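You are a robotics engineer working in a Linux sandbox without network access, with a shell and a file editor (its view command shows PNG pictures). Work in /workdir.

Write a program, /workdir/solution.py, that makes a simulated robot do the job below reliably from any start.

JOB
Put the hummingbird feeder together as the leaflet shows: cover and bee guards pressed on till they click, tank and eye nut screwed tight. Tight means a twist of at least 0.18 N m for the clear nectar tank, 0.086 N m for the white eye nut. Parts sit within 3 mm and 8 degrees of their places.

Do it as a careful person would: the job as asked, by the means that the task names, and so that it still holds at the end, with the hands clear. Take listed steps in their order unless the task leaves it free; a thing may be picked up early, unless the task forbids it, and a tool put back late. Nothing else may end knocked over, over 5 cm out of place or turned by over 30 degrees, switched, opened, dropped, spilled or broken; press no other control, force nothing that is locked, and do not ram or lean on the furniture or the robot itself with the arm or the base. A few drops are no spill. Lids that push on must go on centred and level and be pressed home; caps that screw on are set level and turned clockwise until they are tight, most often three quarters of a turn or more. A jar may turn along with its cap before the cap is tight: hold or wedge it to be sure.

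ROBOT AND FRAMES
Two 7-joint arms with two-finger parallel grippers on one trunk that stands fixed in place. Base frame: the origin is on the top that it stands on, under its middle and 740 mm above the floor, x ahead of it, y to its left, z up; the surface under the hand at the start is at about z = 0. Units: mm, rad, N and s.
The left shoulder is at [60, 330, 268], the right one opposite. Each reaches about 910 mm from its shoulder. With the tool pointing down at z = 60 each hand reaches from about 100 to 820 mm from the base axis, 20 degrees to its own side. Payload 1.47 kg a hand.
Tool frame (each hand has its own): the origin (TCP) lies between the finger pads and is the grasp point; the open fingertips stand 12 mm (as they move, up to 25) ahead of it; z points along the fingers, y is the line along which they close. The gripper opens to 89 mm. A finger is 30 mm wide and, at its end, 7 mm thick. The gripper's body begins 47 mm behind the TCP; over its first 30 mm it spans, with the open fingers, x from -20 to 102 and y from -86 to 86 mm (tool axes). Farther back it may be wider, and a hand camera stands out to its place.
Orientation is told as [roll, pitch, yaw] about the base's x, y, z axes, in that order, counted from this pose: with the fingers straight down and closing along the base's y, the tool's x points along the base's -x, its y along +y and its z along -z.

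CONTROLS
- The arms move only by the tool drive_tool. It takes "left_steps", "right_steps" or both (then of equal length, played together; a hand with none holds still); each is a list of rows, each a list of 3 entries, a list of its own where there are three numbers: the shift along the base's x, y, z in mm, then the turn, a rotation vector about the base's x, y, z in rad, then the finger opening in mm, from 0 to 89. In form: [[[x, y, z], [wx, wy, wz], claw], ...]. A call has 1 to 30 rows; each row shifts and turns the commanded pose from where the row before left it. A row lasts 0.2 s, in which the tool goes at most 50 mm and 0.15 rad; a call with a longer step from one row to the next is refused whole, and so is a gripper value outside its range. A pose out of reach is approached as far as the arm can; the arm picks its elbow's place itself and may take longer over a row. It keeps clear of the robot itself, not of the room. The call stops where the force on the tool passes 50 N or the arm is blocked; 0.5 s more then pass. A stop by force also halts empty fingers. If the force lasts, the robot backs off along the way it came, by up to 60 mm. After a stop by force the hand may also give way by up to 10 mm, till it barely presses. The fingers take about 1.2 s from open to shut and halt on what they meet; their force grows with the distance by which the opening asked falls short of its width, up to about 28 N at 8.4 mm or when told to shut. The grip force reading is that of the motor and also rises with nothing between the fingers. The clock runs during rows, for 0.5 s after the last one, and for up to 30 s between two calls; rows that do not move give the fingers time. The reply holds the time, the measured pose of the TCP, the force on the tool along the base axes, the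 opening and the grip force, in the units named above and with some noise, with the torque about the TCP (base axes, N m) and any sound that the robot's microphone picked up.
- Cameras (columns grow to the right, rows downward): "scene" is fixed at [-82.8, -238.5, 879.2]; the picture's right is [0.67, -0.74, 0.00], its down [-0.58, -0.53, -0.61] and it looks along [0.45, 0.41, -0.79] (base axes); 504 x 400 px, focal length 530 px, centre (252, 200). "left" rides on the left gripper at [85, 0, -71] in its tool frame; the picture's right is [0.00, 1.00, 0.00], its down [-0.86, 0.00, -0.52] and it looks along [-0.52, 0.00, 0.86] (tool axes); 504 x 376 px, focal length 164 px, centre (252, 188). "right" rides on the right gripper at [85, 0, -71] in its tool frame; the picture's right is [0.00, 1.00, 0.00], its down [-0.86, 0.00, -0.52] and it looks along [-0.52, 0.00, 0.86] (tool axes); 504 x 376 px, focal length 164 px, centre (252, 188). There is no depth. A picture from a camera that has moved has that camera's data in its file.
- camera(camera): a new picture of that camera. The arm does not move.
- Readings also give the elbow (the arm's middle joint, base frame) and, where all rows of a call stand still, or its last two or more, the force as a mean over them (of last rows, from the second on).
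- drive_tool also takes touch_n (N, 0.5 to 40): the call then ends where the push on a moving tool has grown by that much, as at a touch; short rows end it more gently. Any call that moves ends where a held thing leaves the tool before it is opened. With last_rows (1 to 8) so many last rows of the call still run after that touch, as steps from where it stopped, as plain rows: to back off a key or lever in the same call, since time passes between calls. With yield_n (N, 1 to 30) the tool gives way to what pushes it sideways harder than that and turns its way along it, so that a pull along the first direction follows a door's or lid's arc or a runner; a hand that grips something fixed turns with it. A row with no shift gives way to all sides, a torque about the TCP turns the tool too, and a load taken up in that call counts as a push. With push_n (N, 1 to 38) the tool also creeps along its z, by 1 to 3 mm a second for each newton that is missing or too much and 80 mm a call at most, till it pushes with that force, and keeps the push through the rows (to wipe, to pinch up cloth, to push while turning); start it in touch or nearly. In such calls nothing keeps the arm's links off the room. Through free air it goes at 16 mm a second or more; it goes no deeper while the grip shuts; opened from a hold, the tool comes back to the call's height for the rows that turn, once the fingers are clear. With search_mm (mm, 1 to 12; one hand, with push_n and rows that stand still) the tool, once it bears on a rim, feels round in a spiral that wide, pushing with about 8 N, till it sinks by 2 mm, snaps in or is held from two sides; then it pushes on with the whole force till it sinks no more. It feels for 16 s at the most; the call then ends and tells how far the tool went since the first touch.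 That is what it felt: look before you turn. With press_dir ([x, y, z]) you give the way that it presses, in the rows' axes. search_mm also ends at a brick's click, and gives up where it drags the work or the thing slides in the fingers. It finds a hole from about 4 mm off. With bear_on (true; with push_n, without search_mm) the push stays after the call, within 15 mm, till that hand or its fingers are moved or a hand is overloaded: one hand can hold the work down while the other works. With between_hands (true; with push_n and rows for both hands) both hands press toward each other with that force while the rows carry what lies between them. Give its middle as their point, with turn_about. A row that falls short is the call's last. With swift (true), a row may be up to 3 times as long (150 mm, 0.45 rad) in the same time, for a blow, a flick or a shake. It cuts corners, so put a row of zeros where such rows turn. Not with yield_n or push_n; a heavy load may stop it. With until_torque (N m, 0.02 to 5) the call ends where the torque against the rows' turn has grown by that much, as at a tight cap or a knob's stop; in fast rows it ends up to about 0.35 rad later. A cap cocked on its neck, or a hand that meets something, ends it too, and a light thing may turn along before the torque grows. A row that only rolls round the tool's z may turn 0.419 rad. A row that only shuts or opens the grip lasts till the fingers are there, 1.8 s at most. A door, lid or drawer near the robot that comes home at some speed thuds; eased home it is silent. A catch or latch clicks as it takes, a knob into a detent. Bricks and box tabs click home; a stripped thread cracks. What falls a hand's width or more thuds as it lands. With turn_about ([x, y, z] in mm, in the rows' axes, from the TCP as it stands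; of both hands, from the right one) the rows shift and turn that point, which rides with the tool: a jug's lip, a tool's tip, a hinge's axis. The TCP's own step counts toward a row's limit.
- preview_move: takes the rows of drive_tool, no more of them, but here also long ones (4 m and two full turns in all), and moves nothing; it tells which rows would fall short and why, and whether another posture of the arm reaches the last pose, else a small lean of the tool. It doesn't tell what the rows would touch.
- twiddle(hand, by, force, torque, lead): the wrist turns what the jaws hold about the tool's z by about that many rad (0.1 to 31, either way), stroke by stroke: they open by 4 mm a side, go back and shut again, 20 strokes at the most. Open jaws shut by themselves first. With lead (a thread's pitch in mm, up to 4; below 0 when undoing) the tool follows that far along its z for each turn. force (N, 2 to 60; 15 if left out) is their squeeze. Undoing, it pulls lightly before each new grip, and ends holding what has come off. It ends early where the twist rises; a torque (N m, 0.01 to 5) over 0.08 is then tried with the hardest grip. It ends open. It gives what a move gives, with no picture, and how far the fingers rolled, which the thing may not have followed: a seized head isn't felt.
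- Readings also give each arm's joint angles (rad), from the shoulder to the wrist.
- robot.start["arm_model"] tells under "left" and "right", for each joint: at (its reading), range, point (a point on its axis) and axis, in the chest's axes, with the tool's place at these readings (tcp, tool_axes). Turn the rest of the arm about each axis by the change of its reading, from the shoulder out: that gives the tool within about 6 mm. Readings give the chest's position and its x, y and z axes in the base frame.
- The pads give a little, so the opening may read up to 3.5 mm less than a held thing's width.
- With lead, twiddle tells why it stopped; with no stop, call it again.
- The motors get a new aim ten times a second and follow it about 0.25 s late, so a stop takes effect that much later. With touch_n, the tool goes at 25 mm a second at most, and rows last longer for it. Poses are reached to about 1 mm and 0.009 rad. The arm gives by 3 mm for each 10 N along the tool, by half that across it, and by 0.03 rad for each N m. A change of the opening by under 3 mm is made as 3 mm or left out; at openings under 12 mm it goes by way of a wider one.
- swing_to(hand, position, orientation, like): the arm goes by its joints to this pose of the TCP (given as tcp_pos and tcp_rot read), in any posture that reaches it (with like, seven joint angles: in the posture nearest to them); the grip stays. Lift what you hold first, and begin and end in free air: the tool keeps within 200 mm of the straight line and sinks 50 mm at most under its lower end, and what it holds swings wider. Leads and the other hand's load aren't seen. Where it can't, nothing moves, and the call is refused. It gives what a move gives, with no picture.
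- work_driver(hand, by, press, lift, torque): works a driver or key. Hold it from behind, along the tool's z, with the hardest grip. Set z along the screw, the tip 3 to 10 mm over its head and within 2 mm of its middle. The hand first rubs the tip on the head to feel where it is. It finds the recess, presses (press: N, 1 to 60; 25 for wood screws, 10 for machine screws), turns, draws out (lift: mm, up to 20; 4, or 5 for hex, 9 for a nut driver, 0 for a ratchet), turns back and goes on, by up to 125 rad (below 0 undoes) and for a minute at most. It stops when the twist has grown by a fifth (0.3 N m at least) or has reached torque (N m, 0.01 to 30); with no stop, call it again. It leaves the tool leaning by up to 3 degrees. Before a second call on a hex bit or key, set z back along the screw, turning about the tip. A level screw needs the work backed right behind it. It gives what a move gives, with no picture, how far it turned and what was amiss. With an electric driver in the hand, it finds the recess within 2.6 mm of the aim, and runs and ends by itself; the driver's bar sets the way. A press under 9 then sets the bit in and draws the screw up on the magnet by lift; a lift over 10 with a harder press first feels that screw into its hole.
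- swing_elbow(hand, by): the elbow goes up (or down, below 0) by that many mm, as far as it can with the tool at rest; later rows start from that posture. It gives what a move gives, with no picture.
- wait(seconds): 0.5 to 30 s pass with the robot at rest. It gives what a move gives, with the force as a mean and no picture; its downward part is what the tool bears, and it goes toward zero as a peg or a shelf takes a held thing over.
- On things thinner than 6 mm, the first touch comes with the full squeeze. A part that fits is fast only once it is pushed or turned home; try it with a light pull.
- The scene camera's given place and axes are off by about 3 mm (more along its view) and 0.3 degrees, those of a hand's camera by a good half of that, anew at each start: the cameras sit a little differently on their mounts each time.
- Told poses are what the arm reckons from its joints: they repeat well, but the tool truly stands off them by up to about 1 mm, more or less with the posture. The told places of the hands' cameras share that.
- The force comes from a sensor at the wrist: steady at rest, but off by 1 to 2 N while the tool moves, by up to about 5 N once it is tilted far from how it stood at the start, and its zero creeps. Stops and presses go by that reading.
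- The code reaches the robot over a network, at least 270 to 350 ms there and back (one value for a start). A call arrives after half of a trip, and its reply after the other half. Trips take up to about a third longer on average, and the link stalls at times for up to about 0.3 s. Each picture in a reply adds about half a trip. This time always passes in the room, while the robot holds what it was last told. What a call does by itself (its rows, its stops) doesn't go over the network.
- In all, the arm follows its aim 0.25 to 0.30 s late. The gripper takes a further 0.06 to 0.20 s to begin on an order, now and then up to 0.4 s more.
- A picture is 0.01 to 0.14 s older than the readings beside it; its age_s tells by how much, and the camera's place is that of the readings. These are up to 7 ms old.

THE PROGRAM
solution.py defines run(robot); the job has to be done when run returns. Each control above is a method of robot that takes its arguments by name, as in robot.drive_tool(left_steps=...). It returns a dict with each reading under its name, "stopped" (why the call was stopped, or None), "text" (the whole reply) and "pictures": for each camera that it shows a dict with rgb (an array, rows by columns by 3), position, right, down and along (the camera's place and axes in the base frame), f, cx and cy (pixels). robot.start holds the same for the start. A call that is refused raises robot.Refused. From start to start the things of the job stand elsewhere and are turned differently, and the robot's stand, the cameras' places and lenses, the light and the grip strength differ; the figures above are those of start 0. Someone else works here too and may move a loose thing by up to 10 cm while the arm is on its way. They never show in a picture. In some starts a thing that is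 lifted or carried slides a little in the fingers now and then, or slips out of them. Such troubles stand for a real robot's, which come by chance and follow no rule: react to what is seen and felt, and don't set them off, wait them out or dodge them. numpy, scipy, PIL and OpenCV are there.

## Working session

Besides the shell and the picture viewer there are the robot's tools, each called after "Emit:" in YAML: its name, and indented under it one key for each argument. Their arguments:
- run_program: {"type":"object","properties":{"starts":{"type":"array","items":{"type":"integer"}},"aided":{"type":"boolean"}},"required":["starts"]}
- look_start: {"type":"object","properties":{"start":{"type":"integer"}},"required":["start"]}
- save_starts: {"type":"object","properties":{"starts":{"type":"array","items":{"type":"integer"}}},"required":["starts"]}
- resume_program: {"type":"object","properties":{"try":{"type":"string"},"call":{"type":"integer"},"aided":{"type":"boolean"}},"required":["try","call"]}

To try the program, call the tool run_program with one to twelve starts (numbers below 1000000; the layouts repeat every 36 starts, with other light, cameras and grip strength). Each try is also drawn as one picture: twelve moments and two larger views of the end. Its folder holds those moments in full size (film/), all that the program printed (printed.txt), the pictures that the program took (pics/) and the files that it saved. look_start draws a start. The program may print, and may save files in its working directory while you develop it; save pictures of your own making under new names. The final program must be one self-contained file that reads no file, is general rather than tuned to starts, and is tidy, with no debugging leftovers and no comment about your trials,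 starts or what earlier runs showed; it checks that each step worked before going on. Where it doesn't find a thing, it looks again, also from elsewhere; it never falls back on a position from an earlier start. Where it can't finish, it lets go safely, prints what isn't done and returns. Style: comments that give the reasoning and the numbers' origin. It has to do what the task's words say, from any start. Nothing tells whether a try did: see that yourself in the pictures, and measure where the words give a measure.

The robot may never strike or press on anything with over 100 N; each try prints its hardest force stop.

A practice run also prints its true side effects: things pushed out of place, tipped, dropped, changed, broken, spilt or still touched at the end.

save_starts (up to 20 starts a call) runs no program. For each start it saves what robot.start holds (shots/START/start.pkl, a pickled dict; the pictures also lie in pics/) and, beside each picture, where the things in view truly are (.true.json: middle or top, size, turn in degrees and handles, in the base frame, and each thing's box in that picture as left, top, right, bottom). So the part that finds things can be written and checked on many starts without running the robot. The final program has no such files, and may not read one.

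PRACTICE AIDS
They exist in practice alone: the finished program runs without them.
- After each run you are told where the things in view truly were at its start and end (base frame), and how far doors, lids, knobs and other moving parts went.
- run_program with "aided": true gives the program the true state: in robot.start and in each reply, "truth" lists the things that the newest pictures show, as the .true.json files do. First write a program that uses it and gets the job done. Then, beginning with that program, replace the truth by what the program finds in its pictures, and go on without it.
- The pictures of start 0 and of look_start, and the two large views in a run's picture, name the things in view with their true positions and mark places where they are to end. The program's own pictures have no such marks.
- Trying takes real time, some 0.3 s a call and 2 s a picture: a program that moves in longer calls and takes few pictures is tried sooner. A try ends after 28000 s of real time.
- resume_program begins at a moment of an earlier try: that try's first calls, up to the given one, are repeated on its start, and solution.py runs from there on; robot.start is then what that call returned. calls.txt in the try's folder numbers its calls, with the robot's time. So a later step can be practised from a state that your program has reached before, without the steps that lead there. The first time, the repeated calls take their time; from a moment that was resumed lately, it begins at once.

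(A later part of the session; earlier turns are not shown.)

```bash
cd /workdir && ls && wc -l src/*.py dev/*.py
```

```text
dev
mont.py
pics
runs
shots
solution.py
src
start0
v
   188 src/10_geom.py
   181 src/20_parts.py
   185 src/30_robot.py
   336 src/40_vision.py
    92 src/50_rig.py
   333 src/60_plan.py
   108 src/70_move.py
    54 dev/base0.py
    28 dev/c1.py
    25 dev/c2.py
    15 dev/crops.py
    14 dev/e1.py
    32 dev/e2.py
    19 dev/e3.py
    25 dev/e4.py
    18 dev/e5.py
     7 dev/lf.py
     8 dev/lib.py
    20 dev/log.py
    16 dev/m1.py
     8 dev/m2.py
    23 dev/m3.py
    98 dev/measure.py
    18 dev/s1.py
    54 dev/shapes.py
    18 dev/t1.py
    18 dev/t2.py
     8 dev/t3.py
     6 dev/t4.py
    71 dev/x0.py
    32 dev/x1.py
    12 dev/x2.py
    31 dev/x3.py
    16 dev/x4.py
    22 dev/x5.py
  2139 total
```

```bash
cd /workdir && cat src/10_geom.py src/20_parts.py
```

```text
import itertools
import math
import re

import cv2
import numpy as np
from scipy.spatial import ConvexHull
from scipy.spatial.transform import Rotation

# ======================================================================================
# Geometry. A pose is a 4 x 4 matrix; lengths are in mm and angles in rad.
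# ======================================================================================

PI = math.pi
DEG = PI / 180
EX, EY, EZ = np.eye(3)
DOWN = np.diag([-1.0, 1.0, -1.0])       # the tool's axes at roll = pitch = yaw = 0


def norm(v):
    return float(np.linalg.norm(v))


def unit(v):
    v = np.asarray(v, float)
    return v / max(norm(v), 1e-12)


def rot(w):
    """The matrix of the rotation vector w (Rodrigues' formula)."""
    x, y, z = (float(c) for c in w)
    a = math.sqrt(x * x + y * y + z * z)
    if a < 1e-12:
        return np.eye(3)
    k = np.array([[0, -z, y], [z, 0, -x], [-y, x, 0]]) / a
    return np.eye(3) + math.sin(a) * k + (1 - math.cos(a)) * k @ k


def rotvec(R):
    return Rotation.from_matrix(R[:3, :3]).as_rotvec()


def pose(p=(0, 0, 0), R=None):
    T = np.eye(4)
    T[:3, 3] = p
    if R is not None:
        T[:3, :3] = R
    return T


def spin(axis, angle):
    return pose(R=rot(np.asarray(axis, float) * angle))


def inv(T):
    return pose(-T[:3, :3].T @ T[:3, 3], T[:3, :3].T)


def apply(T, points):
    return np.asarray(points, float) @ T[:3, :3].T + T[:3, 3]


def shifted(T, by):
    return pose(T[:3, 3] + by, T[:3, :3])


def turned(T, w, about):
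    """T turned by the rotation vector w about a point."""
    R = rot(w)
    return pose(about + R @ (T[:3, 3] - about), R @ T[:3, :3])


def angle_between(a, b):
    return math.acos(max(-1.0, min(1.0, float(np.dot(unit(a), unit(b))))))


def align(a, b):
    """The shortest rotation vector that takes direction a to direction b."""
    axis = np.cross(a, b)
    if norm(axis) < 1e-9:
        axis = np.cross(a, EY if abs(unit(a)[1]) < 0.9 else EX)
    return unit(axis) * angle_between(a, b)


def wrap(a):
    return (a + PI) % (2 * PI) - PI


def heading(v):
    return math.atan2(v[1], v[0])


def level(a):
    """The level unit vector with heading a."""
    return np.array([math.cos(a), math.sin(a), 0.0])


def down(yaw):
    return rot(EZ * yaw) @ DOWN


# Every solid is a closed loft: an array (rings, corners, 3), each ring joined to the next.

def lathe(profile, corners):
    """The solid swept about z by a counter-clockwise outline of (radius, z) points."""
    a = np.arange(corners) * 2 * PI / corners
    grow = 1 + (PI / corners) ** 2 / 3      # makes the polygon's mean radius the true one
    return np.array([np.c_[max(r, 0.01) * grow * np.cos(a), max(r, 0.01) * grow * np.sin(a),
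                           np.full(corners, z)] for r, z in profile])


def prism(outline, z0, z1):
    """The solid over a convex counter-clockwise outline of (x, y) points."""
    outline = np.asarray(outline, float)
    core = outline.mean(0) + 1e-3 * (outline - outline.mean(0))
    return np.array([np.c_[ring, np.full(len(ring), z)]
                     for ring, z in ((core, z0), (outline, z0), (outline, z1), (core, z1))])


def rectangle(x0, x1, y0, y1):
    return np.array([(x1, y0), (x1, y1), (x0, y1), (x0, y0)], float)


def box(x0, x1, y0, y1, z0, z1):
    return prism(rectangle(x0, x1, y0, y1), z0, z1)


def square_lathe(profile):
    """As lathe, with a square section; the profile holds (half width, z)."""
    return np.array([np.c_[rectangle(-1, 1, -1, 1) * max(r, 0.01), np.full(4, z)]
                     for r, z in profile])


class Mesh:
    """The four-cornered faces of some solids, and the edges between them."""

    def __init__(self, solids):
        quads, ends, sides = [], [], []
        for s in solids:
            ahead, beside = np.roll(s, -1, 0), np.roll(s, -1, 1)
            index = sum(map(len, quads)) + np.arange(s[..., 0].size).reshape(s.shape[:2])
            quads.append(np.stack([s, beside, np.roll(ahead, -1, 1), ahead], 2).reshape(-1, 4, 3))
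            # Each edge runs counter-clockwise round the first of its two faces.
            ends += [np.stack(e, 2).reshape(-1, 2, 3) for e in ((s, beside), (ahead, s))]
            sides += [np.stack([index, np.roll(index, 1, k)], 2).reshape(-1, 2) for k in (0, 1)]
        self.quads, ends, sides = (np.concatenate(x) for x in (quads, ends, sides))
        q = self.quads
        cross = np.cross(q[:, 2] - q[:, 0], q[:, 3] - q[:, 1])
        self.areas = np.linalg.norm(cross, axis=1) / 2
        self.normals = cross / np.maximum(2 * self.areas, 1e-12)[:, None]
        # The hair-thin rings that close a solid at its axis are no edges.
        width = np.linalg.norm(q[:, 1] - q[:, 0], axis=1) + np.linalg.norm(q[:, 2] - q[:, 3], axis=1)
        self.real = width > 0.3
        keep = self.real[sides].all(1)
        self.ends, self.sides = ends[keep], sides[keep]
        self.sharp = (self.normals[self.sides[:, 0]] * self.normals[self.sides[:, 1]]).sum(1) < 0.5
        self.corners = np.unique(q.reshape(-1, 3).round(2), axis=0)

    def cloud(self, spacing):
        """Points all over the surface, about that far apart."""
        out = []
        for q in self.quads[self.real]:
            nu = 1 + math.ceil(max(norm(q[1] - q[0]), norm(q[2] - q[3])) / spacing)
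            nv = 1 + math.ceil(max(norm(q[3] - q[0]), norm(q[2] - q[1])) / spacing)
            u, v = np.linspace(0, 1, nu)[:, None, None], np.linspace(0, 1, nv)[None, :, None]
            out.append(((q[0] * (1 - u) + q[1] * u) * (1 - v)
                        + (q[3] * (1 - u) + q[2] * u) * v).reshape(-1, 3))
        out = np.concatenate(out)
        return out[np.unique(np.round(out / spacing), axis=0, return_index=True)[1]]

    def depth(self, eye, rays):
        """For each ray from the eye, the multiple of it that meets the mesh first (inf: none)."""
        q = self.quads - eye
        reach = (self.normals * q[:, 0]).sum(1)
        front = (reach < 0) & self.real
        q, reach = q[front], reach[front]
        if not len(q) or not len(rays):
            return np.full(len(rays), np.inf)
        walls = np.cross(q, np.roll(q, -1, 1)).astype(np.float32)
        r32 = rays.astype(np.float32)
        inside = r32 @ walls[:, 0].T <= 0
        for k in (1, 2, 3):
            inside &= r32 @ walls[:, k].T <= 0
        i, j = np.nonzero(inside)
        t = reach[j] / np.minimum((rays[i] * self.normals[front][j]).sum(1), -1e-9)
        out = np.full(len(rays), np.inf)
        np.minimum.at(out, i, t)
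        return out


# ======================================================================================
# The parts. Their dimensions come from fitting these shapes to close-up pictures.
# A part's z axis points up as it sits in the finished feeder.
# ======================================================================================

class Kind:
    """One kind of thing: its shape, how it can lie and where it can be gripped.

    fold: the order of its symmetry about z (0: round). lies: for each way it can lie, the
    direction in it that then points down; the first is the one it is best fitted from. grips:
    (middle, closing axis, width, how far the face reaches beyond its middle, cost), without their
    symmetric twins. creases: whether its inner edges are crisp enough to be measured.
    """

    def __init__(self, name, colour, solids, fold, weight_at, lies, grips=(), count=1,
                 creases=True):
        self.name, self.colour, self.fold, self.count = name, colour, fold, count
        self.solids, self.mesh, self.creases = solids, Mesh(solids), creases
        self.weight_at = np.array(weight_at, float)
        corners = self.mesh.corners
        self.hull = corners[ConvexHull(corners).vertices]
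        self.middle = (corners.min(0) + corners.max(0)) / 2
        if fold != 1:
            self.middle[:2] = 0
        self.radius = float(np.linalg.norm(corners - self.middle, axis=1).max())
        self.cell = self.radius / (12 if self.radius < 40 else 22)      # of its outline templates
        self.fine = self.mesh.cloud(0.7 * self.cell)
        self.cloud = self.mesh.cloud(max(2.0, self.radius / 22))        # for collision checks
        self.lies = [unit(d) for d in lies]
        self.grips, self.falls = grips, {}
        self.box = np.c_[corners.min(0), corners.max(0)].reshape(1, 6)

    def settle(self, d):
        """Set down with direction d lowest, it topples till its weight can sink no further."""
        d, step = unit(d), 0.04
        arms = self.hull - self.weight_at
        ring = np.arange(36) * PI / 18
        while step > 1e-3:
            u = unit(np.cross(d, EY if abs(d[1]) < 0.9 else EX))
            near = d * math.cos(step) + math.sin(step) * (np.outer(np.cos(ring), u)
                                                          + np.outer(np.sin(ring), np.cross(d, u)))
            heights = (arms @ near.T).max(0)
            if heights.min() < (arms @ d).max() - 1e-3:
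                d = near[heights.argmin()]
            else:
                step /= 2
        return d

    def falls_to(self, d):
        """The index of the way of lying that it topples into from there (None: another)."""
        key = tuple(np.round(d, 2))
        if key not in self.falls:
            lie, off = self.lie_of(self.lying(self.settle(d), 0, (0, 0)))
            self.falls[key] = lie if off < 10 * DEG else None
        return self.falls[key]

    def lying(self, d, yaw, xy):
        """Its pose on the table with direction d pointing down and its middle over xy."""
        R = rot(EZ * yaw) @ rot(align(d, -EZ))
        return pose(np.r_[np.asarray(xy)[:2] - (R @ self.middle)[:2], (self.hull @ d).max()], R)

    def spins(self, steps):
        """The turns about its own z that leave it looking the same."""
        n = self.fold or steps
        return [spin(EZ, 2 * PI * k / n) for k in range(n)]

    def lie_of(self, X):
        """The index of the way of lying nearest to pose X, and the angle to it."""
        d = -X[2, :3]
        if self.fold == 0:
            errors = [abs(angle_between(d, EZ) - angle_between(e, EZ)) for e in self.lies]
        else:
            errors = [min(angle_between(d, S[:3, :3] @ e) for S in self.spins(1))
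                      for e in self.lies]
        return int(np.argmin(errors)), min(errors)


def fourfold(*solids):
    return [apply(spin(EZ, k * PI / 2), s) for k in range(4) for s in solids]


def holed(outer, inner, z0, z1):
    return np.array([np.c_[ring, np.full(len(ring), z)]
                     for ring, z in ((inner, z0), (outer, z0), (outer, z1), (inner, z1))])


def petal():
    a = np.arange(12) * PI / 6
    return prism(np.c_[11.8 + 5.4 * np.cos(a), 6.1 * np.sin(a)], 7.8, 10.4)


def holder_block():
    ring = np.array([level(PI / 4 + k * PI / 8)[:2] for k in range(16)])
    return holed(34 * ring / np.abs(ring).max(1)[:, None], 17 * ring, 0, 22)


DECK, COLLAR_TOP, TUBE_TOP = 12.0, 30.0, 31.0       # heights on the cover
TUBE_AT, SOCKET_AT = 46.0, 75.0                     # radii on the cover
COVER_SEAT = 16.0                                   # the cover's height once it has clicked
TANK_TOP, STEM_TOP = 122.0, 170.0                   # heights on the tank, from its mouth
UPRIGHT, UPTURNED, ON_SIDE = (0, 0, -1), (0, 0, 1), (1, 0, 0)

BASIN = Kind("basin", "red",
             [lathe([(0, 0), (59, 0), (61.4, 24), (59.2, 24), (56.8, 2.5), (0, 2.5)], 48)],
             0, (0, 0, 7), [UPRIGHT], [((0, 60, 20), EY, 4.0, 0, 0)])
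COVER = Kind("cover", "red",
             [lathe([(0, 0), (65.6, 0), (65.6, DECK), (21, DECK), (21, COLLAR_TOP),
                     (17.1, COLLAR_TOP), (17.1, DECK), (0, DECK)], 48)]
             + fourfold(holed(rectangle(62, 83, -8, 8),
                              rectangle(SOCKET_AT - 3.6, SOCKET_AT + 3.6, -3.6, 3.6), 0, DECK + 0.1),
                        lathe([(0, 9), (4.2, 9), (4.2, 28.5), (1.7, TUBE_TOP), (0, TUBE_TOP)], 12)
                        + TUBE_AT * EX),
             4, (0, 0, 11), [UPRIGHT], [((0, 0, 24), level(k * PI / 8), 42.0, 0, 0) for k in range(4)])
# The cover clicked onto the basin, in the cover's frame.
BOWL = Kind("covered basin", "red", COVER.solids + [BASIN.solids[0] - COVER_SEAT * EZ],
            4, (0, 0, 0), [UPRIGHT], COVER.grips)
PERCH = Kind("perch", "green",
             [box(-6.3, 6.3, -6.3, 6.3, 0, 13.6),
              square_lathe([(0, -11.6), (2.4, -11.6), (3.2, -10.8), (3.2, 1), (0, 1)]),
              box(5, 33, -2.45, 2.45, 0.3, 4.2),
              apply(pose((33, 0, 2.4), rot(EX * PI / 2)),
                    lathe([(0, -20), (2.6, -20), (2.6, 20), (0, 20)], 12))],
             1, (8.4, 0, 4),
             [(0.355, 0, -0.935), (0.3, 0, 0.954), (-0.35, 0.937, 0), (-0.35, -0.937, 0),
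              (-0.32, 0.885, -0.34), (-0.32, -0.885, -0.34)],
             [((0, 0, 7.5), EY, 13.0, 3, 0), ((0, 0, 10), EX, 13.0, 2, 0.6),
              ((33, 14, 2.4), EX, 5.2, 0, 1.0), ((33, -14, 2.4), EX, 5.2, 0, 1.0)],
             count=4, creases=False)
# Five petals: one pad bears on a petal's tip, the other on the two petals opposite.
FLOWER = Kind("flower", "white",
              [lathe([(4.7, 0), (8.1, 0), (8.1, 11.2), (4.7, 11.2)], 20)]
              + [apply(spin(EZ, k * 2 * PI / 5), petal()) for k in range(5)],
              5, (0, 0, 7.0), [UPRIGHT, UPTURNED],
              [((1, 0, 9), EX, 32.4, 0, 0), ((0, 0, 2), EX, 16.2, 1, 0.5)], count=4)
GUARD = Kind("bee guard", "yellow",
             [lathe([(0, 0), (7.9, 0), (7.9, 10.7), (6.3, 10.8), (5.3, 13.5), (1.5, 15.6),
                     (0, 15.6)], 20)],
             0, (0, 0, 6), [UPRIGHT, ON_SIDE], [((0, 0, 7), EY, 16.0, 1, 0)], count=4, creases=False)
TANK = Kind("tank", "white",
            [lathe([(0, 0), (15.8, 0), (15.8, 21.6), (26.8, 35.5), (26.8, 110), (25.2, 116),
                    (20.8, 120.4), (14.8, TANK_TOP), (4, TANK_TOP), (4, STEM_TOP - 1.5),
                    (2.5, STEM_TOP), (0, STEM_TOP)], 32)],
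            0, (0, 0, 70), [UPRIGHT, ON_SIDE],
            [((0, 0, z), EY, 54.0, 0, abs(z - 70) / 100) for z in (70, 90, 108)], creases=False)
HAT = Kind("rain hat", "red",
           [lathe([(4.1, 14), (12, 14), (59, 0), (61.8, 0), (61.8, 2), (12, 17.1), (12, 30),
                   (4.1, 30)], 48)],
           0, (0, 0, 10), [UPRIGHT], [((0, 0, 27), EY, 24.0, 0, 0)])
MOAT = Kind("ant moat", "green",
            [lathe([(4.25, 0), (20, 0), (23, 20), (21.2, 20), (18.5, 2.5), (8, 2.5), (8, 22),
                    (4.25, 22)], 32)],
            0, (0, 0, 8), [UPRIGHT, UPTURNED, (0.99, 0, -0.15)], [((0, 0, 18), EY, 46.0, 0, 0)])
NUT = Kind("eye nut", "white",
           [lathe([(3.9, 0), (11, 0), (11, 13.3), (9, 15.9), (0, 15.9), (0, 10), (3.9, 10)], 24),
            apply(pose((0, 0, 28), rot(EX * PI / 2)),
                  lathe([(8.5, -3.8), (12.8, -3.8), (14.4, -1.5), (14.4, 1.5), (12.8, 3.8),
                         (8.5, 3.8), (6.9, 1.5), (6.9, -1.5)], 24))],
           2, (0, 0, 17), [UPRIGHT, (0, 0.974, 0.225), (0.993, 0, -0.12)],
           [((0, 0, 36), EY, 7.6, 0, 0), ((0, 0, 28), EX, 29.0, 0.5, 0.3), ((0, 0, 7), EX, 22.0, 2, 0)])
PARTS = [BASIN, COVER, PERCH, FLOWER, GUARD, TANK, HAT, MOAT, NUT]

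# The wooden holders and the leaflet are only in the way.
BLOCK = Kind("wooden block", "wood", [holder_block()], 4, (0, 0, 10), [UPRIGHT])
BAR = Kind("wooden bar", "wood", [box(-135, 135, -20, 20, 0, 18)], 2, (0, 0, 9), [UPRIGHT])
# An A3 sheet leaning back by 30 degrees; x points from its foot to its back.
LEAFLET_FACE = pose((0, 0, 4), rot(EY * 30 * DEG))
LEAFLET = Kind("leaflet", "paper", [apply(LEAFLET_FACE, box(0, 3, -210, 210, 0, 298))],
               1, (75, 0, 130), [], creases=False)


class Thing:
    """One thing on the table. seat: its pose on the cover, once it has been fitted."""

    def __init__(self, kind, X):
        self.kind, self.X, self.seat = kind, X, None

    @property
    def middle(self):
        return apply(self.X, self.kind.middle)
```

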